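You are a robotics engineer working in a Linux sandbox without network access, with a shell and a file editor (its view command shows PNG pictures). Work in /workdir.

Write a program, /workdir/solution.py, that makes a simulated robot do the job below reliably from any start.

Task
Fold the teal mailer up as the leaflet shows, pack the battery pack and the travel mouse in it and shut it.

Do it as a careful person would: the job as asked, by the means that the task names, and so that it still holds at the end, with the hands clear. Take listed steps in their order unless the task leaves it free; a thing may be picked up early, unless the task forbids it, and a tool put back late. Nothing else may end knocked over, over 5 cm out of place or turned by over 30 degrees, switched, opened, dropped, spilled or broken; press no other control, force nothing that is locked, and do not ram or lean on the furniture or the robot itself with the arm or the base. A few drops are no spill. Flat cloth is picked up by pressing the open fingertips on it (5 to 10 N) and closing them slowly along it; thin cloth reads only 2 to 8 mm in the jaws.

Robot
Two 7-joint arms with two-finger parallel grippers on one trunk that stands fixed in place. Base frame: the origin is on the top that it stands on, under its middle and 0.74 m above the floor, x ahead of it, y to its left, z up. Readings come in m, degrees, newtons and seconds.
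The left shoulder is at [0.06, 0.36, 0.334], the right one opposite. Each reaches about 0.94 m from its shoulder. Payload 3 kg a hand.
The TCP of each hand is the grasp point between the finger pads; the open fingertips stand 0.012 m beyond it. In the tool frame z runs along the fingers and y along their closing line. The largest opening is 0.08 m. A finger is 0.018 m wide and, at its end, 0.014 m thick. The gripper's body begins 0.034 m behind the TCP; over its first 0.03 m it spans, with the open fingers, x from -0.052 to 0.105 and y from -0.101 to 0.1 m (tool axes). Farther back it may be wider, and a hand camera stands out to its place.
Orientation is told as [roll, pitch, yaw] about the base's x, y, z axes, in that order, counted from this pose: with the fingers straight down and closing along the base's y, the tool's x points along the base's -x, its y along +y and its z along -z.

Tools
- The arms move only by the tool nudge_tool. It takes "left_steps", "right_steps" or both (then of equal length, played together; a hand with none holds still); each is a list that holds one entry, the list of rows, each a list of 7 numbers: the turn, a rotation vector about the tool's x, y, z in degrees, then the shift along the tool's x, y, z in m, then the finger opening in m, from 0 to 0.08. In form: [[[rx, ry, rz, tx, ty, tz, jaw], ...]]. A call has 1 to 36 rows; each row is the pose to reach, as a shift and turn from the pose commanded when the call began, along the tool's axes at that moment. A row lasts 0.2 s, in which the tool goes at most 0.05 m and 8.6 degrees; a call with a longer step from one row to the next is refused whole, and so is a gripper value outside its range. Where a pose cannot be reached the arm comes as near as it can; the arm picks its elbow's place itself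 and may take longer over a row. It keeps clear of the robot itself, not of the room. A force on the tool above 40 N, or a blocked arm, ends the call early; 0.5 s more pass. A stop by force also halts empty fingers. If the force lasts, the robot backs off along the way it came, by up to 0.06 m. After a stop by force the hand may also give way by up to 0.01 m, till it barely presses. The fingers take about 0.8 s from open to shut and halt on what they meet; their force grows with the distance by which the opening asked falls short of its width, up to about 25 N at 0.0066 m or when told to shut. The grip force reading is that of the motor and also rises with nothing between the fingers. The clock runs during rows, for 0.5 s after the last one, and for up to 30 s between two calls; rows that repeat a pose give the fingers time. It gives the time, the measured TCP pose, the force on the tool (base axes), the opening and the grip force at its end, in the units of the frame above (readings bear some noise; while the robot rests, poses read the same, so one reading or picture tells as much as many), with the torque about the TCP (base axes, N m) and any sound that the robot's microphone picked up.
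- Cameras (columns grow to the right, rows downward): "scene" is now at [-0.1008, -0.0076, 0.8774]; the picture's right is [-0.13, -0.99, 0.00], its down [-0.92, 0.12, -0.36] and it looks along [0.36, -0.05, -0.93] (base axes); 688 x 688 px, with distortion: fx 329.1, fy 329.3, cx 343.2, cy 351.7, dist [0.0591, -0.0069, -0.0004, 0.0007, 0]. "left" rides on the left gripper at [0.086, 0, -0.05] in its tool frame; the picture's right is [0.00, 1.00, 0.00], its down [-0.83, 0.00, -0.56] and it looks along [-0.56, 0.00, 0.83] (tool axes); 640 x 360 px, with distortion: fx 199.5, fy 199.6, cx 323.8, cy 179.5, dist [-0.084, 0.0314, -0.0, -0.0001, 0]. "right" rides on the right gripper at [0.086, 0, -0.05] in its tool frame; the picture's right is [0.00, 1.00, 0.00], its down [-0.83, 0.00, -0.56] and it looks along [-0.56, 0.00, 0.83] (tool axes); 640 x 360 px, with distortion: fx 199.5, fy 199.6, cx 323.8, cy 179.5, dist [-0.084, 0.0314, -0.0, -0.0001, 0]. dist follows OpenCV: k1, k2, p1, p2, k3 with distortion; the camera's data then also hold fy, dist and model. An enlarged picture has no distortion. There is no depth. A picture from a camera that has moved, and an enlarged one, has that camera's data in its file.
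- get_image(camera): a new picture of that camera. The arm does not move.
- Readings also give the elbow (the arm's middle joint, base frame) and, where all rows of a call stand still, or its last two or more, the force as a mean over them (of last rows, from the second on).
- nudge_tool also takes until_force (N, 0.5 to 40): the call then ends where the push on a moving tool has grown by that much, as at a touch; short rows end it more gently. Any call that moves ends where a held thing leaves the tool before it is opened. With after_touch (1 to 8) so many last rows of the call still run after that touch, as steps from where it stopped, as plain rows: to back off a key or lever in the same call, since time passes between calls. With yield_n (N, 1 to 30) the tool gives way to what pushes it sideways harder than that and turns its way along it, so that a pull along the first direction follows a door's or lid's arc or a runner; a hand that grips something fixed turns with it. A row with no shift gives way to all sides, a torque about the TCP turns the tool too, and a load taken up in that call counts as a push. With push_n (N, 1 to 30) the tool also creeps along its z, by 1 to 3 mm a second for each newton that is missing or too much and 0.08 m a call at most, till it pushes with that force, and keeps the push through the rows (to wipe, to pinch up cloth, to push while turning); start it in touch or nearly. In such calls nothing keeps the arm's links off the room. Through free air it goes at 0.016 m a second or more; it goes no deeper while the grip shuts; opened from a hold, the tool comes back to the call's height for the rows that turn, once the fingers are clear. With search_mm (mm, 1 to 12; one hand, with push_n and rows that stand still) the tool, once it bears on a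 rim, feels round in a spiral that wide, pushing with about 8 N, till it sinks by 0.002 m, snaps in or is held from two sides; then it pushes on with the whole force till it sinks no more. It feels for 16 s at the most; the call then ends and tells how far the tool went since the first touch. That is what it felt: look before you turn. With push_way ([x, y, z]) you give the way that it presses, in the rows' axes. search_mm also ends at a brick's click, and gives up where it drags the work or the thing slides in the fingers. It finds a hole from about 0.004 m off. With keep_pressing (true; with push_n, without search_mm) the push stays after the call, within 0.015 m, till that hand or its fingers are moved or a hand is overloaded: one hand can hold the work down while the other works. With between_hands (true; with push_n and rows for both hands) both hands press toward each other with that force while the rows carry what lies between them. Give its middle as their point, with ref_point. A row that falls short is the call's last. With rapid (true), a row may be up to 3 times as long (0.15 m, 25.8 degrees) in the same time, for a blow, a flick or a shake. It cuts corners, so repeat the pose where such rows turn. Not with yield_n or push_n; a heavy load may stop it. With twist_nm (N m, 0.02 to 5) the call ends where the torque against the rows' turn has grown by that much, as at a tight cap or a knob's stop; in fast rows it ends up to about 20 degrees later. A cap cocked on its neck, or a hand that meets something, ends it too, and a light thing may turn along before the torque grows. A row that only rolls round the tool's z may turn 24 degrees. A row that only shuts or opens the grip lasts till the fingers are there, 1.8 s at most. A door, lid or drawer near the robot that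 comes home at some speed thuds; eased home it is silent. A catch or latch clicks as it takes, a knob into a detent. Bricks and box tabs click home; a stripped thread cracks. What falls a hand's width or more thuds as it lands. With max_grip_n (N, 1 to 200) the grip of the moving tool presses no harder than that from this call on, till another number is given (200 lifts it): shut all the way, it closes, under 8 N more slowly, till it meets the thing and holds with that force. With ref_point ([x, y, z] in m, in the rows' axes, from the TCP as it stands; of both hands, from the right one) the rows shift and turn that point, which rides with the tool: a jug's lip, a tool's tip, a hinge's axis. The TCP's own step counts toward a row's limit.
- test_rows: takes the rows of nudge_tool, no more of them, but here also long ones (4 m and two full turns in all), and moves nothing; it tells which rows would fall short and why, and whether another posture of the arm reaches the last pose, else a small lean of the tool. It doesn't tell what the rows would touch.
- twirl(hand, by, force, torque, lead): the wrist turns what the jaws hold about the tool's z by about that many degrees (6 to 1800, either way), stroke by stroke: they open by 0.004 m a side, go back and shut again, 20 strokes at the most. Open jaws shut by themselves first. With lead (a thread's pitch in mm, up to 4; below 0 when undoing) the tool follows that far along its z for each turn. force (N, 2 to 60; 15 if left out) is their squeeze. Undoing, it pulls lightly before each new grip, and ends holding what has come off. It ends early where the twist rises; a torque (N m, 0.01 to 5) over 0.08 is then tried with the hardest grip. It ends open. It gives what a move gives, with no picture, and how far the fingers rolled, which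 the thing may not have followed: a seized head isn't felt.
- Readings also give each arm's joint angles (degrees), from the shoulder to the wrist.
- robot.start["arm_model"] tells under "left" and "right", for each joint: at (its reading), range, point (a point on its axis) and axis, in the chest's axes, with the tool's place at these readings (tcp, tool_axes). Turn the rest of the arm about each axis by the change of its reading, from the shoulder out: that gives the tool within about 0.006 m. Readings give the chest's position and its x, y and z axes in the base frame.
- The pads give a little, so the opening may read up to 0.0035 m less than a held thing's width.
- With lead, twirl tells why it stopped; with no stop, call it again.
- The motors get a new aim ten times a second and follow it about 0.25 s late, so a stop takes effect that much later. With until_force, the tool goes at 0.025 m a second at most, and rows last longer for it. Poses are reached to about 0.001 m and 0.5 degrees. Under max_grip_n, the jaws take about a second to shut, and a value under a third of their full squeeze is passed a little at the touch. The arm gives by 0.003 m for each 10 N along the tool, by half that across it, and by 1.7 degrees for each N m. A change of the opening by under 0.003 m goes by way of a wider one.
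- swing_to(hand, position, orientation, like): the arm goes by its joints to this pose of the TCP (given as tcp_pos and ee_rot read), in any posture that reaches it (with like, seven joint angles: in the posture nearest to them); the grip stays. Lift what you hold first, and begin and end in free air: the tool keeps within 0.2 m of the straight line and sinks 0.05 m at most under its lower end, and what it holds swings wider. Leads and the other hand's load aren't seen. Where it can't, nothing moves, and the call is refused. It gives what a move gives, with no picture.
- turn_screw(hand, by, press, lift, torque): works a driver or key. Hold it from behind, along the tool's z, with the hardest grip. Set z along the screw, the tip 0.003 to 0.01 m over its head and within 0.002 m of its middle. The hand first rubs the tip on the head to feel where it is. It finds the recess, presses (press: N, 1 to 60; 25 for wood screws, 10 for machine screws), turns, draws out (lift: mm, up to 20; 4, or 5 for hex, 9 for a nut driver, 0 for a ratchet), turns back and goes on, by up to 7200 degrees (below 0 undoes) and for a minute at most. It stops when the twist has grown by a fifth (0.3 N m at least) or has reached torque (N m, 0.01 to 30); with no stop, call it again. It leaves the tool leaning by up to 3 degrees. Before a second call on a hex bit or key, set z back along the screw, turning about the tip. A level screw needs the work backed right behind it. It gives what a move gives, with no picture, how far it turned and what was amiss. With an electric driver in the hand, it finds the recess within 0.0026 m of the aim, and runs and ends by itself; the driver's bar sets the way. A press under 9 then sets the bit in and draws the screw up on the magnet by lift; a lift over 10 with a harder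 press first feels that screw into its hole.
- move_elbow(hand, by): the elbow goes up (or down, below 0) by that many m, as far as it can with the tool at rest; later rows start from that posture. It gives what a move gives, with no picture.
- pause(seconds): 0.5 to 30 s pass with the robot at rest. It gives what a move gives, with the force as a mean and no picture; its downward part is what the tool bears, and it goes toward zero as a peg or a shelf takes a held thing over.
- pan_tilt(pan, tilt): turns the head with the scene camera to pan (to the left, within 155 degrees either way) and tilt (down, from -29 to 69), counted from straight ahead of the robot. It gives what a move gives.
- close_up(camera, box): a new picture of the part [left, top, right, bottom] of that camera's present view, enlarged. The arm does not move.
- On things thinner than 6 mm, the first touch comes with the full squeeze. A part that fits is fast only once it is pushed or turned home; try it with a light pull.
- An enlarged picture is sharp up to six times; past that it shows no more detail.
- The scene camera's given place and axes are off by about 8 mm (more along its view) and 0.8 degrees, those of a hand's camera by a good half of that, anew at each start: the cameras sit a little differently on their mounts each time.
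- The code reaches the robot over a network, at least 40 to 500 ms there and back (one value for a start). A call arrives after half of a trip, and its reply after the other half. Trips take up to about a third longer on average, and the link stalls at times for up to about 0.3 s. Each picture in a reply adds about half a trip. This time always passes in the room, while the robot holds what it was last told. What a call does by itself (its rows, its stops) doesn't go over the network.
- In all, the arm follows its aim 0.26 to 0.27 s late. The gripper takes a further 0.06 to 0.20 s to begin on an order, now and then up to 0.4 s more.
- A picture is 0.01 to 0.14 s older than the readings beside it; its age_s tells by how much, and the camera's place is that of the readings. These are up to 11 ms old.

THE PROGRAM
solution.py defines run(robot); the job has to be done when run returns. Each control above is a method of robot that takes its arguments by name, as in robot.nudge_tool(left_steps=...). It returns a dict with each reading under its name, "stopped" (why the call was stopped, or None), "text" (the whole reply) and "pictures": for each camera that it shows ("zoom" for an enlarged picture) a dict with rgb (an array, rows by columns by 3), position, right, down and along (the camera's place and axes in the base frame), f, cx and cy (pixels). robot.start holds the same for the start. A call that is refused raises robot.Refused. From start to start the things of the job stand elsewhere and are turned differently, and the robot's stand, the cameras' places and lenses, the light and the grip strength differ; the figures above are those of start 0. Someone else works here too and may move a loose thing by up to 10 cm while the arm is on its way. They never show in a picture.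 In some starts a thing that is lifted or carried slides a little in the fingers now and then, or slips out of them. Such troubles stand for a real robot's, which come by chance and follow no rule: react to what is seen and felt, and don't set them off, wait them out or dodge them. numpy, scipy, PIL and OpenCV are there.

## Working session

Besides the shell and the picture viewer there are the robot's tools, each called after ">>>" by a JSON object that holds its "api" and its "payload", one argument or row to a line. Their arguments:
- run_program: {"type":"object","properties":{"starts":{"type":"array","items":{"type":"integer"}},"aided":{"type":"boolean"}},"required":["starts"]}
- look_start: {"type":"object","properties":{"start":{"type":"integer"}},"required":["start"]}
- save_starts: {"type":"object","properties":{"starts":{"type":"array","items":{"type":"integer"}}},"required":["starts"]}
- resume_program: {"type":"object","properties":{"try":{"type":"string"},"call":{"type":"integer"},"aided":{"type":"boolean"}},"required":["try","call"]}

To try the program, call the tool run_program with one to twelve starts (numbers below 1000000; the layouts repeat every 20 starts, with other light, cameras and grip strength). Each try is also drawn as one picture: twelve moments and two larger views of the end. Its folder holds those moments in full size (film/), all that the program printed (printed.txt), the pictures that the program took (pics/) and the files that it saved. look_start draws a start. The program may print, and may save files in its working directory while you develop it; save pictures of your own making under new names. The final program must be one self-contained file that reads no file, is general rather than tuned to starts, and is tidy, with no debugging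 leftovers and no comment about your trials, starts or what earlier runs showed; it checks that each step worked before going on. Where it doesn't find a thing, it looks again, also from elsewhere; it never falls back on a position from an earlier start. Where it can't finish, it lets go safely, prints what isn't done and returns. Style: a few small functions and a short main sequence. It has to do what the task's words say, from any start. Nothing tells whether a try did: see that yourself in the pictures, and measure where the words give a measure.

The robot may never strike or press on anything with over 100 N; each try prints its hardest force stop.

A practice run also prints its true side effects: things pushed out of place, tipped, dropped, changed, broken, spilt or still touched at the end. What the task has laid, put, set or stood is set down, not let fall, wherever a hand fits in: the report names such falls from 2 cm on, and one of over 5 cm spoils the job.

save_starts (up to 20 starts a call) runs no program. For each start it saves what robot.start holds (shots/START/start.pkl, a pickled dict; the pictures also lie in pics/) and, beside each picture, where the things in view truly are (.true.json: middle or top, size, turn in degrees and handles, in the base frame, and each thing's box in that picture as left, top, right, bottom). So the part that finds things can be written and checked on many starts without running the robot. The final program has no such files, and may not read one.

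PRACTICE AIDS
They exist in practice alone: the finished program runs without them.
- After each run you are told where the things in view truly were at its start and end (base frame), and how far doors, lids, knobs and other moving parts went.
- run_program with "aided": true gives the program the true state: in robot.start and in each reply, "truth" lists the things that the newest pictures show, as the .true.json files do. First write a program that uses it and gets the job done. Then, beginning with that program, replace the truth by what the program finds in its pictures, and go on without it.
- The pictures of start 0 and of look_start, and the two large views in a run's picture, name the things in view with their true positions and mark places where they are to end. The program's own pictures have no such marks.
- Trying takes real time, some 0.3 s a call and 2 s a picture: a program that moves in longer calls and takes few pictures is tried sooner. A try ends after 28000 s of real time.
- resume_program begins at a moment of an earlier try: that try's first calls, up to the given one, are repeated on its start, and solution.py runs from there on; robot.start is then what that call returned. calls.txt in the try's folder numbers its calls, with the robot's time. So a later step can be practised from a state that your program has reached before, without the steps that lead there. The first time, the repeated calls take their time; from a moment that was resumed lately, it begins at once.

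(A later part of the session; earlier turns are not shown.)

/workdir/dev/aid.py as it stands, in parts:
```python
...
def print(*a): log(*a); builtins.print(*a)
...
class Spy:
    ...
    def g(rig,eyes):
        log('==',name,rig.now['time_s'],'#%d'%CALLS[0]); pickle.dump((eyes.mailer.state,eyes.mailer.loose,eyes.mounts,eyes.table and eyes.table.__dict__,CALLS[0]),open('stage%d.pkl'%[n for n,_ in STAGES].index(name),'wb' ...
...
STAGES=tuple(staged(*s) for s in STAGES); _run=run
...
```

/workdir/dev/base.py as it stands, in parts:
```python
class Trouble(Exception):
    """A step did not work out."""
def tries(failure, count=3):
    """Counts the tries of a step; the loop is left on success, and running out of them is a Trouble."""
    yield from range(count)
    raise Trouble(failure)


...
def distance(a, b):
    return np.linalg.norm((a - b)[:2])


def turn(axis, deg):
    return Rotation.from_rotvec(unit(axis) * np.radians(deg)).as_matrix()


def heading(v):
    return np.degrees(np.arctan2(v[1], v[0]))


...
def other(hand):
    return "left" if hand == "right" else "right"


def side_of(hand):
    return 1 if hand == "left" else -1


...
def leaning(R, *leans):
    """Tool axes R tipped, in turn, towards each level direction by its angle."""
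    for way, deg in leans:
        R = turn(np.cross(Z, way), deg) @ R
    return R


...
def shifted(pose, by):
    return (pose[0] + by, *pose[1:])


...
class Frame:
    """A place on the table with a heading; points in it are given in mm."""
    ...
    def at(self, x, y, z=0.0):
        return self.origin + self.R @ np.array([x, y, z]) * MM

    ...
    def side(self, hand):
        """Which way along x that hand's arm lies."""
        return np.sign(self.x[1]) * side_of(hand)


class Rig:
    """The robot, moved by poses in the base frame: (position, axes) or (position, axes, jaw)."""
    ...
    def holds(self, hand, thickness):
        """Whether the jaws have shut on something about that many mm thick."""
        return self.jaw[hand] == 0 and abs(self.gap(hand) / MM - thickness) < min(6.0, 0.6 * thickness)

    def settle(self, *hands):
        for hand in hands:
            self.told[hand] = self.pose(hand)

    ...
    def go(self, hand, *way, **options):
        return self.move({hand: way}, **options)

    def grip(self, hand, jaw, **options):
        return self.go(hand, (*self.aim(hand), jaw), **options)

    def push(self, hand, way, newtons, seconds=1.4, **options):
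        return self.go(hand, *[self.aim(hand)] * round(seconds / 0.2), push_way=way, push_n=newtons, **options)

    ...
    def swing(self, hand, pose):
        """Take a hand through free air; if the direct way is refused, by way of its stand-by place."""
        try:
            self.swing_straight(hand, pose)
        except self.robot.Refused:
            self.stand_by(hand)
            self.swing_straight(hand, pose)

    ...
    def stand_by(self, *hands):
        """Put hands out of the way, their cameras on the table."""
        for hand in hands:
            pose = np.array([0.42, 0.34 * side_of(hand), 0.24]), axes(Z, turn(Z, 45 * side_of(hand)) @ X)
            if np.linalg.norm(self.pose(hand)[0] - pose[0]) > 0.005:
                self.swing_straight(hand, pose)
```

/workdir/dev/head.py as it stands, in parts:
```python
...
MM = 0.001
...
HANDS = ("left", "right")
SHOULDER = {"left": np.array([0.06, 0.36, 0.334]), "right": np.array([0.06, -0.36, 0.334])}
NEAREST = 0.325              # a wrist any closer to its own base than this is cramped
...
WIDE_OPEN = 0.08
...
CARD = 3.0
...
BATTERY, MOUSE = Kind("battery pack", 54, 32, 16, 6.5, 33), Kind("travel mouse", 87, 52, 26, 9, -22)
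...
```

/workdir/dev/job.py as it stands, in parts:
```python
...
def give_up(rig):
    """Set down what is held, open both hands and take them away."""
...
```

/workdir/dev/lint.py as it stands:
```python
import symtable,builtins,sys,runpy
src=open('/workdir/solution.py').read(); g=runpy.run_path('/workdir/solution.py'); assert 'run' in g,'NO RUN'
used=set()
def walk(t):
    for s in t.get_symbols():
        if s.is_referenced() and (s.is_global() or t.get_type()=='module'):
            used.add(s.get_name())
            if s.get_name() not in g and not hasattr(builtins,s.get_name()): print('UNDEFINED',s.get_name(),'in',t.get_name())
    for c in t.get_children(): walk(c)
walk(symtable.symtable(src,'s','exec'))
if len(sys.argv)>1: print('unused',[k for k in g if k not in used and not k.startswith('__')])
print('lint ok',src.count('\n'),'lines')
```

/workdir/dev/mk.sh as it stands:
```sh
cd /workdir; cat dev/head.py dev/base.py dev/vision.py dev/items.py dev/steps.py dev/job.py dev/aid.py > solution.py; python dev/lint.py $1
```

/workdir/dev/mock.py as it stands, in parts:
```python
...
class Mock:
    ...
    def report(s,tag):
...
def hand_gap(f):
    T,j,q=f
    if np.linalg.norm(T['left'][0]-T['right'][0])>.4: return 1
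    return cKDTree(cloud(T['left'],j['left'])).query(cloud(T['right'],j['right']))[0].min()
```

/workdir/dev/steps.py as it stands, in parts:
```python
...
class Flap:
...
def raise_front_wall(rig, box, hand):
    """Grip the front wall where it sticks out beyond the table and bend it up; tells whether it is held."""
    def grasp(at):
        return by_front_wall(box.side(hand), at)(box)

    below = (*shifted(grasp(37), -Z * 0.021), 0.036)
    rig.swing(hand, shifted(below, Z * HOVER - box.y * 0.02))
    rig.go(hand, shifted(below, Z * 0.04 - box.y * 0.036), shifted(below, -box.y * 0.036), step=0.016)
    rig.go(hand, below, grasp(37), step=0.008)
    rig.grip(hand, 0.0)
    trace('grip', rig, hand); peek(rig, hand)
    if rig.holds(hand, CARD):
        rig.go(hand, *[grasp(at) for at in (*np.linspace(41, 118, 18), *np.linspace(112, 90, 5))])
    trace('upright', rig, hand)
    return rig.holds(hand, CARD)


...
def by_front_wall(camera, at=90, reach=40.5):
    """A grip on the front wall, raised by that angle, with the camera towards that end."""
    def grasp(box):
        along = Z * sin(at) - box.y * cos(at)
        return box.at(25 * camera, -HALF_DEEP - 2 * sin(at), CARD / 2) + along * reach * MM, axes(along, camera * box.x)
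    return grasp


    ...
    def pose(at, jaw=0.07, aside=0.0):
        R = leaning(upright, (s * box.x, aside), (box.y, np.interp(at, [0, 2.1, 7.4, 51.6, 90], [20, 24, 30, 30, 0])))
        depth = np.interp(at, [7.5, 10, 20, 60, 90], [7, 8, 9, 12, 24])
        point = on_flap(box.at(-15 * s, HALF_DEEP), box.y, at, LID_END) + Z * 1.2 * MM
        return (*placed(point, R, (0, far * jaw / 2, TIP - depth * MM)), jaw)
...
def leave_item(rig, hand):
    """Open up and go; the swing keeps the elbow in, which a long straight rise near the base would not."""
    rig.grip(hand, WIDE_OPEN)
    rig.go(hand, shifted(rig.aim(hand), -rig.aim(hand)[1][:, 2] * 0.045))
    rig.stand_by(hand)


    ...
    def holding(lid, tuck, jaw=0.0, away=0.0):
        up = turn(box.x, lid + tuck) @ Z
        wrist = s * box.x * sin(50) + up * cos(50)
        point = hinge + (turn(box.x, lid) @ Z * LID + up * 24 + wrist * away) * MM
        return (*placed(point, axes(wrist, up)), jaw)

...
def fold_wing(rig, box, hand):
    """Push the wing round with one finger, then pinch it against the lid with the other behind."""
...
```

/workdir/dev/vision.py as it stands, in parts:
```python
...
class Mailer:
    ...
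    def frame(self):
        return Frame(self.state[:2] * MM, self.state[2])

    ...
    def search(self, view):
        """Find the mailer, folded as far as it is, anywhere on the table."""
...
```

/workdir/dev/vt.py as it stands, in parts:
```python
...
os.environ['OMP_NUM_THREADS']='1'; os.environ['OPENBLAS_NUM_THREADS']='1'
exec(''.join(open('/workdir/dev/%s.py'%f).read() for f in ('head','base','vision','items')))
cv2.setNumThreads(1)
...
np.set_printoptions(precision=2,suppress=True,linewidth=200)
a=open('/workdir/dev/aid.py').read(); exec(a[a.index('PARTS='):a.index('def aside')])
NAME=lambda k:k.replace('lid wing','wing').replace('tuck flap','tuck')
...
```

```bash
cd /workdir; cat > dev/ed.py <<'E'
import re
class F:
    def __init__(s,n): s.n='/workdir/dev/%s.py'%n; s.t=open(s.n).read()
    def __enter__(s): return s
    def __exit__(s,e,*a):
        if not e: open(s.n,'w').write(s.t)
    def sub(s,a,b):
        assert s.t.count(a)==1,(s.t.count(a),a)
        s.t=s.t.replace(a,b)
    def put(s,name,new):
        m=re.search(r'^def %s\(.*?(?=\n\n\n\S|\n?\Z)'%name,s.t,re.S|re.M); assert m,name
        s.t=s.t[:m.start()]+new.strip('\n')+s.t[m.end():] if new else s.t[:m.start()-3]+s.t[m.end():]
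E
python - <<'E'
import sys; sys.path.insert(0,'dev'); from ed import F
with F('base') as f:
    f.sub('''        length, first = max(map(len, paths.values())), 0
''','''        length, first, load = max(map(len, paths.values())), 0, sum(map(self.gap, ways))
''')
    f.sub('''                # Card that slides along the jaws is reported as a lost load, which only matters when carrying.
''','''                # What only slides in the jaws is reported as lost too; then the move goes on.
''')
    f.sub("if carrying or not slid:","if not slid or carrying and sum(map(self.gap, ways)) < 0.6 * load:")
    f.sub('''                self.settle(*self.told)
                raise Trouble(f"the {hand} arm met something on its way")
            if np.abs(self.now[hand + "_joint angles"] - like).max() < 45:
                break
''','''                self.settle(*self.told)
            elif np.abs(self.now[hand + "_joint angles"] - like).max() < 45:
                return
        if self.now["stopped"]:
            raise Trouble(f"the {hand} arm met something on its way")
''')
with F('steps') as f:
    f.sub(" and heading(box.y) % 360 > 40 else"," else")
    f.sub('''    for pose in way:
        rig.go(hand, pose, step=0.02, carrying=True) or rig.holds(hand, kind.width) and rig.go(hand, pose, step=0.02)
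        if not rig.holds(hand, kind.width):
            rig.go(hand, (*shifted(rig.pose(hand), Z * 0.04), WIDE_OPEN))
            return rig.stand_by(hand)
''','''    rig.go(hand, *way, step=0.02, carrying=True)
    if not rig.holds(hand, kind.width):
        return leave_item(rig, hand)
''')
    f.sub('''def crease_tuck(rig, box, hand):
    """Grip the tuck's corner from the side and twist it forward about its crease."""
''','''def out_from_under_lid(box, hand):
    """The way from a grip on the finished front wall to where the hand is clear of the lid."""
    p, R = by_front_wall(box.side(hand), reach=47)(box)
    back = leaning(R, (-box.y, 15))
    return [(p, R, WIDE_OPEN)] + [(p + (Z * up - box.y * away) * MM, back, WIDE_OPEN) for away, up in ((22, 4), (30, 45), (35, 110))]


def crease_tuck(rig, box, hand, lid, tuck):
    """Grip the tuck's corner from the side, at the angles at which it stands, and twist it forward about its crease."""
''')
    f.sub('''    rig.swing(hand, holding(-8, 0, away=110))
    rig.go(hand, *[holding(-8, 0, WIDE_OPEN, away) for away in (100, 50, 0)], step=0.014)
''','''    rig.swing(hand, holding(lid, tuck, away=110))
    rig.go(hand, *[holding(lid, tuck, WIDE_OPEN, away) for away in (100, 50, 0)], step=0.014)
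''')
    f.sub("rig.go(hand, *[holding(-8, at) for at in np.linspace(4, 92, 20)])","rig.go(hand, *[holding(-8, at) for at in np.linspace(tuck, 92, 21)], step=0.012)")
    f.put('free_spot','''
def free_spot(hand, kind, table, near, keep_off, radii=(NEAREST + 0.008,)):
    """A place round that arm's base with room for an item: near a point, and at the given distances from others."""
    base = SHOULDER[hand] * (1, 1, 0)

    def merit(spot):
        room = min(0.012, table.margin(spot) - kind.length * MM / 2, *(distance(spot, p) - gap for p, gap in keep_off))
        return room - 0.02 * distance(spot, near) + 0.2 * distance(spot, base)

    return max((base + turn(Z, side_of(hand) * bearing) @ X * radius
                for bearing in range(-40, 3 if hand == "left" else 27, 2) for radius in radii), key=merit)
''')
with F('job') as f:
    f.sub('''            shift_item(rig, item, grasp, free_spot(grasp.hand, kind, item, eyes.table, keep_off))
''','''            radii = NEAREST + 0.008, np.clip(distance(item.origin, SHOULDER[grasp.hand]), 0.28, 0.315)
            shift_item(rig, item, grasp, free_spot(grasp.hand, kind, eyes.table, item.origin, keep_off, radii))
''')
    f.sub('''            keep_off = [(box.origin, 0.2), (SHOULDER[grasp.hand], NEAREST - 0.004)]
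            shift_item(rig, item, grasp, free_spot(grasp.hand, kind, Frame(box.origin, 0), eyes.table, keep_off))
''','''            shift_item(rig, item, grasp, free_spot(grasp.hand, kind, eyes.table, box.origin, [(box.origin, 0.21)]))
''')
    f.put('fold_lid_flaps','''
def fold_lid_flaps(rig, eyes, hand, with_tuck):
    """Fold the wing at that hand's end, after the tuck if asked, while the other hand holds the front wall."""
    holder, wing, mailer = other(hand), f"{hand} wing", eyes.mailer
    for _ in tries(f"the lid's {hand} flaps did not stay folded", 4):
        box = eyes.look("lid", wing, "tuck")
        tuck_due, wing_due = with_tuck and mailer["tuck"] < 30, mailer[wing] < 87
        if not tuck_due and not wing_due:
            return
        way = out_from_under_lid(box, holder)
        rig.swing(holder, way[-1])
        rig.go(holder, *way[::-1], step=0.012)
        rig.grip(holder, 0.0)
        trace('grip', rig, holder)
        if rig.holds(holder, CARD):
            rig.push(holder, -Z, 12, keep_pressing=True)
            if tuck_due:
                crease_tuck(rig, box, hand, mailer["lid"], mailer["tuck"])
                mailer["tuck"] = 45
            if wing_due:
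                fold_wing(rig, box, hand)
                mailer[wing] = 94
            rig.stand_by(hand)
        rig.grip(holder, WIDE_OPEN)
        rig.go(holder, *way, step=0.012)
        rig.stand_by(holder)
''')
    f.sub('fold_lid_flaps(rig, eyes, "left")','fold_lid_flaps(rig, eyes, "left", False)')
    f.sub('fold_lid_flaps(rig, eyes, "right")','fold_lid_flaps(rig, eyes, "right", True)')
    f.sub('''        eyes.look("tuck", "lid")
''','')
E
sed -i '/^def aside/d' dev/aid.py; sed -i "s/a.index('def aside')/a.index('def note')/" dev/vt.py
cat > dev/dry.py <<'E'
import sys; sys.path.insert(0,'/workdir/dev')
from mock import Mock
exec(''.join(open('/workdir/dev/%s.py'%f).read() for f in ('head','base','vision','items','steps','job')))
def trace(*a,**k): pass
peek=note=trace
m=Mock(); rig=Rig(m); Rig.holds=lambda s,h,t: s.jaw[h]==0 and s.pose(h)[0][2]<.235
class FT:
    def __init__(s,e): s.edge=e
    def margin(s,p): return min(s.edge-p[0],.54-p[1],p[1]+.66)
class FE(Eyes):
    def view(s,c): return None
    def look(s,*ch):
        if 'front wall' in ch and s.mailer['front wall']>50: s.mailer['front wall']=88
        return s.mailer.frame()
    def find(s,k): return ITEMS[k]
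    def is_packed(s,k): return k in PACKED
ITEMS={}; PACKED=set(); CUR=[None]
def spot_item(v,k,t): CUR[0]=k; return 1,ITEMS[k]
_si,_li,_dr=shift_item,lay_in,drag
def shift_item(rig,item,g,goal):
    _si(rig,item,g,goal); b=SHOULDER[g.hand]; ITEMS[CUR[0]]=Frame(goal,item.yaw+heading(goal-b)-heading(item.origin-b)); print('  shift',CUR[0].name,g.hand,g.lean,goal.round(3))
def lay_in(rig,box,g,k): _li(rig,box,g,k); PACKED.add(k)
def drag(rig,box,by): _dr(rig,box,by); eyes.mailer.put(Frame(box.origin+by*.75,box.yaw))
_ss=seat_tabs
def seat_tabs(*a):
    try: _ss(*a)
    except Trouble: pass
eyes=FE(rig)
exec(open(sys.argv[1]).read())
E
cat > dev/d5.py <<'E'
eyes.table=FT(.428); eyes.mailer.put(Frame((.213,-.109),78)); ITEMS.update({BATTERY:Frame((.313,.149),-175),MOUSE:Frame((.255,-.48),186)})
rig.stand_by(*HANDS)
for name,stage in STAGES[1:]:
    stage(rig,eyes); m.report(name[:10])
give_up(rig)
E
sh dev/mk.sh u; time python dev/dry.py dev/d5.py
```

```text
unused []
lint ok 1586 lines
  shift battery pack left 0 [0.386 0.291 0.   ]
clearing t t  24 n11 | l err0 q4<169 q5 0..6 q6 -2..46 q7 -132..45 ey0.36 | r err0 q4<159 q5 -0..-0 q6 46..46 q7 -132..-132 ey0.36 gap1000
the front  t 140 n42 | l err0 q4<161 q5 0..45 q6 3..67 q7 -132..39 ey0.36 | r err0 q4<167 q5 -8..45 q6 -16..89 q7 -132..111 ey0.36 gap25
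the ears   t 250 n81 | l err0 q4<168 q5 -45..3 q6 3..47 q7 -133..-6 ey0.40 | r err0 q4<168 q5 -45..14 q6 3..47 q7 -133..4 ey0.40 gap14
the back w t 419 n151 | l err0 q4<156 q5 -5..49 q6 9..89 q7 -124..35 ey0.36 | r err0 q4<168 q5 -87..0 q6 -2..51 q7 -132..7 ey0.45 gap8
the right  t 532 n198 | l err0 q4<169 q5 -5..29 q6 4..50 q7 -132..43 ey0.41 | r err0 q4<170 q5 -32..99 q6 5..56 q7 -132..68 ey0.48 gap8
packing th t 555 n207 | l err0 q4<171 q5 -21..5 q6 -1..46 q7 -132..68 ey0.36 gap170
  shift travel mouse right 24 [ 0.364 -0.225  0.   ]
packing th t 597 n225 | r err0 q4<171 q5 -37..14 q6 -1..46 q7 -132..52 ey0.43 gap173
the left w t 641 n239 | l err0 q4<159 q5 0..104 q6 46..66 q7 -132..27 ey0.36 | r err0 q4<160 q5 -69..-0 q6 9..46 q7 -132..30 ey0.36 gap56
the tuck a t 701 n260 | l err0 q4<160 q5 -69..0 q6 9..46 q7 -132..30 ey0.36 | r err0 q4<164 q5 -0..163 q6 7..74 q7 -132..62 ey0.55 gap5
shutting t t 766 n278 | l err0 q4<161 q5 0..107 q6 46..78 q7 -132..7 ey0.36 | r err0 q4<159 q5 -35..18 q6 13..72 q7 -132..-3 ey0.36 gap38
real	0m37.346s
user	0m37.376s
sys	0m0.134s
```

```bash
cd /workdir; python - <<'E'
import sys; sys.path.insert(0,'dev'); from ed import F
with F('steps') as f:
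    f.sub("def by_front_wall(camera, at=90, reach=40.5):","def by_front_wall(camera, at=90, aside=25, reach=40.5):")
    f.sub("box.at(25 * camera,","box.at(aside * camera,")
    f.sub("by_front_wall(box.side(hand), reach=47)","by_front_wall(box.side(hand), aside=50, reach=47)")
E
cat > dev/d6.py <<'E'
from mock import hand_gap
eyes.table=FT(.476); eyes.mailer.put(Frame((.4,0),-90)); rig.stand_by(*HANDS); m.frames=[]
fold_lid_flaps(rig,eyes,'right',True); print([int(hand_gap(f)*1e3) for f in m.frames[::2] if hand_gap(f)<.1]); m.report('t')
E
python dev/dry.py dev/d6.py; sh dev/mk.sh
```

```text
[91, 75, 75, 81, 78, 75, 57, 46, 36, 32, 30, 30, 30, 30, 30, 29, 32, 35, 53, 73, 97, 96, 89, 85, 82, 81, 80, 80, 80, 82, 81, 80, 80, 80, 82, 80, 82, 98]
t          t  66 n23 | l err0 q4<160 q5 -72..0 q6 7..46 q7 -132..25 ey0.36 | r err0 q4<163 q5 -0..161 q6 33..76 q7 -132..57 ey0.38 gap30
lint ok 1586 lines
```

```bash
cd /workdir; sed -i 's/aside=50, reach=47/aside=42, reach=47/' dev/steps.py; sh dev/mk.sh
```

```text
lint ok 1586 lines
```

>>> {"api": "run_program", "payload": {
  "starts": [1,2,4,5,7,8,10,11,13,17,18,19],
  "aided": true
}}

```text
start 1: the program ran to its end; ended at 901 s after 459 calls; force stops 0; side effects: none; picture: runs/070_start1/film.png
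truly, at the start (base frame, m): teal mailer middle [0.37, -0.121, 0.002], turned 101.0 degrees; battery pack middle [0.143, 0.017, 0.008], turned 26.0 degrees; teal mailer inside top [0.366, -0.122, 0.003], turned 101.0 degrees; travel mouse middle [0.305, -0.48, 0.013], turned 96.0 degrees; teal mailer left inner wall middle [0.406, -0.303, 0.002], turned to 0.0 degrees (shut 90.0, open 0.0); teal mailer left wall top middle [0.4, -0.272, 0.002], turned to 0.0 degrees (shut 90.0, open 0.0); teal mailer left outer wall middle [0.394, -0.239, 0.002], turned to -0.0 degrees (shut 90.0, open 0.0); teal mailer front wall middle [0.452, -0.105, 0.002], turned to 0.0 degrees (shut 90.0, open 0.0); teal mailer right front ear middle [0.429, 0.004, 0.002], turned to -0.0 degrees (shut 90.0, open 0.0); teal mailer left back ear middle [0.311, -0.246, 0.002], turned to 0.0 degrees (shut 90.0, open 0.0); teal mailer left front ear middle [0.473, -0.214, 0.002], turned to -0.0 degrees (shut 90.0, open 0.0); teal mailer left lid wing middle [0.227, -0.253, 0.002], turned to 0.0 degrees (shut 90.0, open 0.0); teal mailer right outer wall middle [0.347, -0.003, 0.002], turned to -0.0 degrees (shut 90.0, open 0.0); teal mailer right wall top middle [0.34, 0.029, 0.002], turned to 0.0 degrees (shut 90.0, open 0.0); teal mailer right inner wall middle [0.334, 0.061, 0.002], turned to 0.0 degrees (shut 90.0, open 0.0); teal mailer back wall middle [0.288, -0.137, 0.002], turned to -0.0 degrees (shut 90.0, open 0.0)
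truly, at the end (base frame, m): teal mailer middle [0.4, -0.002, 0.002], turned -91.0 degrees; teal mailer right wall top middle [0.399, -0.09, 0.061], turned to 88.5 degrees (shut 90.0, open 0.0); teal mailer left wall top middle [0.401, 0.086, 0.061], turned to 88.7 degrees (shut 90.0, open 0.0); teal mailer right outer wall middle [0.399, -0.093, 0.031], turned to 89.5 degrees (shut 90.0, open 0.0); teal mailer left outer wall middle [0.401, 0.089, 0.031], turned to 89.5 degrees (shut 90.0, open 0.0); teal mailer right inner wall middle [0.399, -0.086, 0.032], turned to 90.8 degrees (shut 90.0, open 0.0); teal mailer left inner wall middle [0.401, 0.082, 0.032], turned to 90.6 degrees (shut 90.0, open 0.0); teal mailer right lid wing middle [0.404, -0.077, 0.037], turned to 102.2 degrees (shut 90.0, open 0.0); teal mailer left lid wing middle [0.406, 0.075, 0.037], turned to 96.2 degrees (shut 90.0, open 0.0); teal mailer lid middle [0.404, -0.002, 0.058], turned to 95.3 degrees (shut 90.0, open 0.0); teal mailer back wall middle [0.455, -0.003, 0.031], turned to 87.2 degrees (shut 90.0, open 0.0); teal mailer tuck flap middle [0.351, -0.001, 0.03], turned to 83.9 degrees (shut 90.0, open 0.0); teal mailer front wall middle [0.346, -0.001, 0.031], turned to 91.0 degrees (shut 90.0, open 0.0); red trackball ball middle [0.137, -0.592, 0.024], turned 148.0 degrees; small white dish middle [0.137, -0.592, 0.01], turned 148.0 degrees
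truly, parts that move: teal mailer left inner wall turns from 90 (shut) to 0 (open) degrees: 0 at the start, 0 to 108.2 on the way, 90.6 at the end; teal mailer left wall top turns from 90 (shut) to 0 (open) degrees: 0 at the start, -0.2 to 97.5 on the way, 88.7 at the end; teal mailer left outer wall turns from 90 (shut) to 0 (open) degrees: -0 at the start, -0 to 90.4 on the way, 89.5 at the end; teal mailer front wall turns from 90 (shut) to 0 (open) degrees: 0 at the start, 0 to 144.9 on the way, 91 at the end; teal mailer right front ear turns from 90 (shut) to 0 (open) degrees: -0 at the start, -19.3 to 164.2 on the way, 89.5 at the end; teal mailer left back ear turns from 90 (shut) to 0 (open) degrees: 0 at the start, -0.2 to 163.7 on the way, 89.5 at the end; teal mailer left front ear turns from 90 (shut) to 0 (open) degrees: -0 at the start, -19.3 to 163.7 on the way, 89.5 at the end; teal mailer left lid wing turns from 90 (shut) to 0 (open) degrees: 0 at the start, 0 to 169.9 on the way, 96.2 at the end
The mailer is folded, packed and shut.

start 2: the program ran to its end; ended at 858 s after 440 calls; force stops 0; side effects: none; picture: runs/070_start2/film.png
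truly, at the start (base frame, m): teal mailer middle [0.335, -0.029, 0.002], turned 127.0 degrees; battery pack middle [0.412, 0.182, 0.008], turned -168.0 degrees; teal mailer inside top [0.332, -0.031, 0.003], turned 127.0 degrees; travel mouse middle [0.305, -0.38, 0.013], turned 96.0 degrees; teal mailer left inner wall middle [0.446, -0.177, 0.002], turned to 0.0 degrees (shut 90.0, open 0.0); teal mailer left wall top middle [0.427, -0.151, 0.002], turned to -0.0 degrees (shut 90.0, open 0.0); teal mailer left outer wall middle [0.407, -0.125, 0.002], turned to -0.0 degrees (shut 90.0, open 0.0); teal mailer left front ear middle [0.467, -0.068, 0.002], turned to -0.0 degrees (shut 90.0, open 0.0); teal mailer left back ear middle [0.336, -0.167, 0.002], turned to 0.0 degrees (shut 90.0, open 0.0)
truly, at the end (base frame, m): teal mailer middle [0.401, 0.0, 0.002], turned -91.0 degrees; teal mailer right wall top middle [0.4, -0.088, 0.061], turned to 88.4 degrees (shut 90.0, open 0.0); teal mailer left wall top middle [0.402, 0.087, 0.061], turned to 88.8 degrees (shut 90.0, open 0.0); teal mailer right outer wall middle [0.4, -0.092, 0.031], turned to 89.5 degrees (shut 90.0, open 0.0); teal mailer left outer wall middle [0.402, 0.091, 0.031], turned to 89.5 degrees (shut 90.0, open 0.0); teal mailer right inner wall middle [0.4, -0.084, 0.032], turned to 90.9 degrees (shut 90.0, open 0.0); teal mailer left inner wall middle [0.402, 0.083, 0.032], turned to 90.5 degrees (shut 90.0, open 0.0); teal mailer left lid wing middle [0.405, 0.077, 0.037], turned to 96.3 degrees (shut 90.0, open 0.0); teal mailer right lid wing middle [0.403, -0.076, 0.037], turned to 99.5 degrees (shut 90.0, open 0.0); teal mailer lid middle [0.404, -0.001, 0.058], turned to 93.5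 degrees (shut 90.0, open 0.0); teal mailer back wall middle [0.456, -0.001, 0.031], turned to 89.0 degrees (shut 90.0, open 0.0); teal mailer tuck flap middle [0.351, 0.0, 0.03], turned to 85.8 degrees (shut 90.0, open 0.0); teal mailer front wall middle [0.347, 0.0, 0.031], turned to 89.8 degrees (shut 90.0, open 0.0); red trackball ball middle [0.115, -0.509, 0.024], turned 157.0 degrees; small white dish middle [0.115, -0.509, 0.01], turned 157.0 degrees
truly, parts that move: teal mailer left inner wall turns from 90 (shut) to 0 (open) degrees: 0 at the start, 0 to 111.6 on the way, 90.5 at the end; teal mailer left wall top turns from 90 (shut) to 0 (open) degrees: -0 at the start, -0.2 to 91.9 on the way, 88.8 at the end; teal mailer left outer wall turns from 90 (shut) to 0 (open) degrees: -0 at the start, -0 to 90.5 on the way, 89.5 at the end; teal mailer left front ear turns from 90 (shut) to 0 (open) degrees: -0 at the start, -21.1 to 164 on the way, 89.5 at the end; teal mailer left back ear turns from 90 (shut) to 0 (open) degrees: 0 at the start, 0 to 165.3 on the way, 89.4 at the end; teal mailer right front ear turns from 90 (shut) to 0 (open) degrees: -0 at the start, -21.1 to 161.8 on the way, 89.5 at the end; teal mailer right inner wall turns from 90 (shut) to 0 (open) degrees: 0 at the start, 0 to 111.3 on the way, 90.9 at the end; teal mailer right wall top turns from 90 (shut) to 0 (open) degrees: 0 at the start, -0.4 to 91 on the way, 88.4 at the end
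The mailer is folded, packed and shut.

start 4: the program ran to its end; ended at 134 s after 84 calls; force stops 0; side effects: none; picture: runs/070_start4/film.png
truly, at the start (base frame, m): teal mailer middle [0.32, -0.143, 0.002], turned 96.0 degrees; battery pack middle [0.199, 0.056, 0.008], turned -109.0 degrees; teal mailer inside top [0.316, -0.144, 0.003], turned 96.0 degrees; travel mouse middle [0.255, -0.48, 0.013], turned 96.0 degrees; blue test lead middle [0.04, -0.887, 0.003]; blue test plug middle [-0.058, -0.845, 0.006], turned 90.0 degrees; red trackball ball middle [0.077, -0.593, 0.024], turned 173.0 degrees; small white dish middle [0.077, -0.593, 0.01], turned 173.0 degrees; blue test plug middle [-0.058, -0.929, 0.006], turned 90.0 degrees; teal mailer right front ear middle [0.391, -0.025, 0.002], turned to -0.0 degrees (shut 90.0, open 0.0); teal mailer front wall middle [0.403, -0.135, 0.002], turned to 0.0 degrees (shut 90.0, open 0.0); white test plug middle [-0.058, -0.977, 0.006], turned 90.0 degrees; white test lead middle [0.04, -1.019, 0.003]; teal mailer left front ear middle [0.413, -0.246, 0.002], turned to -0.0 degrees (shut 90.0, open 0.0); teal mailer right outer wall middle [0.308, -0.023, 0.002], turned to -0.0 degrees (shut 90.0, open 0.0); teal mailer right wall top middle [0.305, 0.009, 0.002], turned to 0.0 degrees (shut 90.0, open 0.0)
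truly, at the end (base frame, m): teal mailer middle [0.32, -0.143, 0.002], turned 96.0 degrees; battery pack middle [0.199, 0.056, 0.008], turned -109.0 degrees; teal mailer inside top [0.316, -0.144, 0.003], turned 96.0 degrees; travel mouse middle [0.255, -0.48, 0.013], turned 96.0 degrees; teal mailer left inner wall middle [0.339, -0.328, 0.002], turned to 0.0 degrees (shut 90.0, open 0.0); teal mailer left front ear middle [0.413, -0.246, 0.002], turned to -0.0 degrees (shut 90.0, open 0.0); teal mailer left wall top middle [0.336, -0.296, 0.002], turned to 0.0 degrees (shut 90.0, open 0.0); teal mailer left outer wall middle [0.332, -0.263, 0.002], turned to -0.0 degrees (shut 90.0, open 0.0); teal mailer left back ear middle [0.25, -0.262, 0.002], turned to 0.0 degrees (shut 90.0, open 0.0); teal mailer front wall middle [0.403, -0.135, 0.002], turned to 0.0 degrees (shut 90.0, open 0.0); teal mailer back wall middle [0.237, -0.152, 0.002], turned to -0.0 degrees (shut 90.0, open 0.0); teal mailer left lid wing middle [0.165, -0.26, 0.002], turned to 0.0 degrees (shut 90.0, open 0.0); teal mailer right front ear middle [0.391, -0.025, 0.002], turned to -0.0 degrees (shut 90.0, open 0.0); teal mailer lid middle [0.156, -0.16, 0.002], turned to -0.0 degrees (shut 90.0, open 0.0); teal mailer right inner wall middle [0.302, 0.041, 0.002], turned to 0.0 degrees (shut 90.0, open 0.0); teal mailer right outer wall middle [0.308, -0.023, 0.002], turned to -0.0 degrees (shut 90.0, open 0.0)
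truly, parts that move: teal mailer right front ear turns from 90 (shut) to 0 (open) degrees: -0 at the start, -0 to -0 on the way, -0 at the end; teal mailer front wall turns from 90 (shut) to 0 (open) degrees: 0 at the start, 0 to 0 on the way, 0 at the end; teal mailer left front ear turns from 90 (shut) to 0 (open) degrees: -0 at the start, -0 to -0 on the way, -0 at the end; teal mailer right outer wall turns from 90 (shut) to 0 (open) degrees: -0 at the start, -0 to -0 on the way, -0 at the end; teal mailer right wall top turns from 90 (shut) to 0 (open) degrees: 0 at the start, 0 to 0 on the way, 0 at the end; teal mailer right inner wall turns from 90 (shut) to 0 (open) degrees: 0 at the start, 0 to 0 on the way, 0 at the end; teal mailer left inner wall turns from 90 (shut) to 0 (open) degrees: 0 at the start, 0 to 0 on the way, 0 at the end; teal mailer left wall top turns from 90 (shut) to 0 (open) degrees: 0 at the start, 0 to 0 on the way, 0 at the end
Stopped: the battery pack could not be taken. Not done: clearing the work area, the front wall, the ears, the back wall and the left side, the right side, packing the battery pack, packing the travel mouse, the left wing, the tuck and the right wing, shutting the lid.

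start 5: the program ran to its end; ended at 708 s after 380 calls; force stops 0; side effects: none; picture: runs/070_start5/film.png
truly, at the start (base frame, m): teal mailer middle [0.372, -0.025, 0.002], turned 92.0 degrees; battery pack middle [0.228, 0.159, 0.008], turned 80.0 degrees; teal mailer inside top [0.368, -0.026, 0.003], turned 92.0 degrees; travel mouse middle [0.305, -0.38, 0.013], turned 96.0 degrees; teal mailer left inner wall middle [0.38, -0.211, 0.002], turned to 0.0 degrees (shut 90.0, open 0.0); teal mailer left wall top middle [0.378, -0.179, 0.002], turned to 0.0 degrees (shut 90.0, open 0.0); teal mailer left front ear middle [0.459, -0.133, 0.002], turned to -0.0 degrees (shut 90.0, open 0.0); teal mailer left outer wall middle [0.377, -0.146, 0.002], turned to -0.0 degrees (shut 90.0, open 0.0); teal mailer right front ear middle [0.449, 0.089, 0.002], turned to -0.0 degrees (shut 90.0, open 0.0); teal mailer left back ear middle [0.294, -0.14, 0.002], turned to 0.0 degrees (shut 90.0, open 0.0); teal mailer right inner wall middle [0.364, 0.16, 0.002], turned to 0.0 degrees (shut 90.0, open 0.0); teal mailer front wall middle [0.455, -0.022, 0.002], turned to -0.0 degrees (shut 90.0, open 0.0); teal mailer right wall top middle [0.365, 0.128, 0.002], turned to 0.0 degrees (shut 90.0, open 0.0); teal mailer right outer wall middle [0.366, 0.095, 0.002], turned to -0.0 degrees (shut 90.0, open 0.0); teal mailer left lid wing middle [0.21, -0.134, 0.002], turned to 0.0 degrees (shut 90.0, open 0.0); teal mailer back wall middle [0.288, -0.029, 0.002], turned to -0.0 degrees (shut 90.0, open 0.0)
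truly, at the end (base frame, m): teal mailer middle [0.401, -0.003, 0.002], turned -91.0 degrees; battery pack middle [0.385, 0.29, 0.008], turned 105.0 degrees; teal mailer inside top [0.405, -0.003, 0.003], turned -91.0 degrees; travel mouse middle [0.305, -0.38, 0.013], turned 96.0 degrees; teal mailer right lid wing middle [0.471, -0.104, 0.112], turned to 1.0 degrees (shut 90.0, open 0.0); teal mailer left lid wing middle [0.473, 0.098, 0.112], turned to 1.0 degrees (shut 90.0, open 0.0); teal mailer right wall top middle [0.4, -0.09, 0.061], turned to 90.0 degrees (shut 90.0, open 0.0); teal mailer left wall top middle [0.402, 0.085, 0.061], turned to 89.1 degrees (shut 90.0, open 0.0); teal mailer right outer wall middle [0.4, -0.094, 0.031], turned to 89.5 degrees (shut 90.0, open 0.0); teal mailer right back ear middle [0.434, -0.091, 0.032], turned to 89.4 degrees (shut 90.0, open 0.0); teal mailer left outer wall middle [0.402, 0.088, 0.031], turned to 89.5 degrees (shut 90.0, open 0.0); teal mailer left back ear middle [0.436, 0.085, 0.032], turned to 89.4 degrees (shut 90.0, open 0.0); teal mailer right inner wall middle [0.4, -0.086, 0.032], turned to 89.4 degrees (shut 90.0, open 0.0); teal mailer right front ear middle [0.368, -0.09, 0.031], turned to 89.4 degrees (shut 90.0, open 0.0); teal mailer left inner wall middle [0.402, 0.081, 0.032], turned to 90.2 degrees (shut 90.0, open 0.0); teal mailer left front ear middle [0.37, 0.085, 0.031], turned to 89.4 degrees (shut 90.0, open 0.0)
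truly, parts that move: teal mailer left inner wall turns from 90 (shut) to 0 (open) degrees: 0 at the start, 0 to 107.7 on the way, 90.2 at the end; teal mailer left wall top turns from 90 (shut) to 0 (open) degrees: 0 at the start, -0.2 to 97.1 on the way, 89.1 at the end; teal mailer left front ear turns from 90 (shut) to 0 (open) degrees: -0 at the start, -22.7 to 163.4 on the way, 89.4 at the end; teal mailer left outer wall turns from 90 (shut) to 0 (open) degrees: -0 at the start, -0 to 90.5 on the way, 89.5 at the end; teal mailer right front ear turns from 90 (shut) to 0 (open) degrees: -0 at the start, -22.7 to 162.1 on the way, 89.4 at the end; teal mailer left back ear turns from 90 (shut) to 0 (open) degrees: 0 at the start, 0 to 162.8 on the way, 89.4 at the end; teal mailer right inner wall turns from 90 (shut) to 0 (open) degrees: 0 at the start, 0 to 110.6 on the way, 89.4 at the end; teal mailer front wall turns from 90 (shut) to 0 (open) degrees: -0 at the start, -0 to 146.2 on the way, 86.1 at the end
Stopped: the battery pack could not be taken. Not done: packing the battery pack, packing the travel mouse, the left wing, the tuck and the right wing, shutting the lid.

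start 7: the program ran to its end; ended at 954 s after 457 calls; force stops 0; side effects: none; picture: runs/070_start7/film.png
truly, at the start (base frame, m): teal mailer middle [0.274, 0.008, 0.002], turned 102.0 degrees; battery pack middle [0.344, 0.294, 0.008], turned 47.0 degrees; teal mailer inside top [0.27, 0.007, 0.003], turned 102.0 degrees; travel mouse middle [0.305, -0.38, 0.013], turned 96.0 degrees; teal mailer right front ear middle [0.33, 0.134, 0.002], turned to -0.0 degrees (shut 90.0, open 0.0); teal mailer front wall middle [0.355, 0.026, 0.002], turned to 0.0 degrees (shut 90.0, open 0.0); teal mailer left inner wall middle [0.314, -0.174, 0.002], turned to 0.0 degrees (shut 90.0, open 0.0); teal mailer left front ear middle [0.378, -0.083, 0.002], turned to -0.0 degrees (shut 90.0, open 0.0); teal mailer left wall top middle [0.307, -0.142, 0.002], turned to 0.0 degrees (shut 90.0, open 0.0); teal mailer left outer wall middle [0.3, -0.11, 0.002], turned to -0.0 degrees (shut 90.0, open 0.0); teal mailer right outer wall middle [0.248, 0.125, 0.002], turned to -0.0 degrees (shut 90.0, open 0.0); teal mailer right wall top middle [0.241, 0.157, 0.002], turned to 0.0 degrees (shut 90.0, open 0.0); teal mailer right inner wall middle [0.234, 0.189, 0.002], turned to 0.0 degrees (shut 90.0, open 0.0); teal mailer left back ear middle [0.217, -0.118, 0.002], turned to 0.0 degrees (shut 90.0, open 0.0)
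truly, at the end (base frame, m): teal mailer middle [0.4, -0.001, 0.002], turned -90.0 degrees; teal mailer right wall top middle [0.4, -0.089, 0.061], turned to 87.3 degrees (shut 90.0, open 0.0); teal mailer left wall top middle [0.4, 0.087, 0.061], turned to 85.2 degrees (shut 90.0, open 0.0); teal mailer right outer wall middle [0.4, -0.092, 0.031], turned to 89.5 degrees (shut 90.0, open 0.0); teal mailer left outer wall middle [0.4, 0.09, 0.031], turned to 89.5 degrees (shut 90.0, open 0.0); teal mailer right inner wall middle [0.4, -0.085, 0.032], turned to 92.0 degrees (shut 90.0, open 0.0); teal mailer left inner wall middle [0.4, 0.083, 0.032], turned to 94.0 degrees (shut 90.0, open 0.0); teal mailer left lid wing middle [0.404, 0.077, 0.037], turned to 93.5 degrees (shut 90.0, open 0.0); teal mailer right lid wing middle [0.403, -0.077, 0.037], turned to 100.5 degrees (shut 90.0, open 0.0); red trackball ball middle [0.158, -0.502, 0.024], turned -160.0 degrees; small white dish middle [0.158, -0.502, 0.01], turned -160.0 degrees; teal mailer lid middle [0.403, -0.001, 0.058], turned to 93.9 degrees (shut 90.0, open 0.0); teal mailer back wall middle [0.455, -0.001, 0.031], turned to 88.6 degrees (shut 90.0, open 0.0); teal mailer tuck flap middle [0.35, -0.001, 0.03], turned to 85.3 degrees (shut 90.0, open 0.0); teal mailer front wall middle [0.346, -0.001, 0.031], turned to 90.2 degrees (shut 90.0, open 0.0)
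truly, parts that move: teal mailer right front ear turns from 90 (shut) to 0 (open) degrees: -0 at the start, -20.4 to 164.2 on the way, 89.5 at the end; teal mailer front wall turns from 90 (shut) to 0 (open) degrees: 0 at the start, 0 to 145.3 on the way, 90.2 at the end; teal mailer left inner wall turns from 90 (shut) to 0 (open) degrees: 0 at the start, 0 to 117.6 on the way, 94 at the end; teal mailer left front ear turns from 90 (shut) to 0 (open) degrees: -0 at the start, -20.4 to 165.6 on the way, 89.5 at the end; teal mailer left wall top turns from 90 (shut) to 0 (open) degrees: 0 at the start, -0.2 to 88 on the way, 85.2 at the end; teal mailer left outer wall turns from 90 (shut) to 0 (open) degrees: -0 at the start, -0 to 90.5 on the way, 89.5 at the end; teal mailer right outer wall turns from 90 (shut) to 0 (open) degrees: -0 at the start, -0 to 90.5 on the way, 89.5 at the end; teal mailer right wall top turns from 90 (shut) to 0 (open) degrees: 0 at the start, -0.4 to 89.4 on the way, 87.3 at the end
The mailer is folded, packed and shut.

start 8: the program ran to its end; ended at 1079 s after 462 calls; force stops 0; side effects: none; picture: runs/070_start8/film.png
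truly, at the start (base frame, m): teal mailer middle [0.313, -0.104, 0.002], turned 91.0 degrees; battery pack middle [0.291, 0.206, 0.008], turned -37.0 degrees; teal mailer inside top [0.309, -0.104, 0.003], turned 91.0 degrees; travel mouse middle [0.305, -0.48, 0.013], turned 96.0 degrees; teal mailer right front ear middle [0.393, 0.008, 0.002], turned to -0.0 degrees (shut 90.0, open 0.0); teal mailer front wall middle [0.396, -0.103, 0.002], turned to 0.0 degrees (shut 90.0, open 0.0); teal mailer left front ear middle [0.396, -0.214, 0.002], turned to -0.0 degrees (shut 90.0, open 0.0); teal mailer right outer wall middle [0.311, 0.016, 0.002], turned to -0.0 degrees (shut 90.0, open 0.0); teal mailer left inner wall middle [0.315, -0.29, 0.002], turned to 0.0 degrees (shut 90.0, open 0.0); teal mailer right wall top middle [0.311, 0.049, 0.002], turned to 0.0 degrees (shut 90.0, open 0.0); teal mailer right inner wall middle [0.31, 0.081, 0.002], turned to 0.0 degrees (shut 90.0, open 0.0); teal mailer left wall top middle [0.315, -0.258, 0.002], turned to 0.0 degrees (shut 90.0, open 0.0); teal mailer left outer wall middle [0.314, -0.225, 0.002], turned to -0.0 degrees (shut 90.0, open 0.0)
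truly, at the end (base frame, m): teal mailer middle [0.403, -0.002, 0.002], turned -90.0 degrees; teal mailer right wall top middle [0.402, -0.089, 0.061], turned to 87.6 degrees (shut 90.0, open 0.0); teal mailer left wall top middle [0.403, 0.086, 0.061], turned to 87.1 degrees (shut 90.0, open 0.0); teal mailer right outer wall middle [0.402, -0.093, 0.031], turned to 89.5 degrees (shut 90.0, open 0.0); teal mailer left outer wall middle [0.403, 0.089, 0.031], turned to 89.5 degrees (shut 90.0, open 0.0); teal mailer right inner wall middle [0.402, -0.086, 0.032], turned to 91.7 degrees (shut 90.0, open 0.0); teal mailer left inner wall middle [0.403, 0.082, 0.032], turned to 92.2 degrees (shut 90.0, open 0.0); teal mailer right lid wing middle [0.406, -0.078, 0.037], turned to 98.4 degrees (shut 90.0, open 0.0); teal mailer left lid wing middle [0.407, 0.075, 0.037], turned to 96.5 degrees (shut 90.0, open 0.0); teal mailer lid middle [0.406, -0.002, 0.058], turned to 94.1 degrees (shut 90.0, open 0.0); teal mailer back wall middle [0.457, -0.002, 0.031], turned to 88.4 degrees (shut 90.0, open 0.0); teal mailer tuck flap middle [0.353, -0.001, 0.03], turned to 85.2 degrees (shut 90.0, open 0.0); teal mailer front wall middle [0.349, -0.001, 0.031], turned to 90.4 degrees (shut 90.0, open 0.0)
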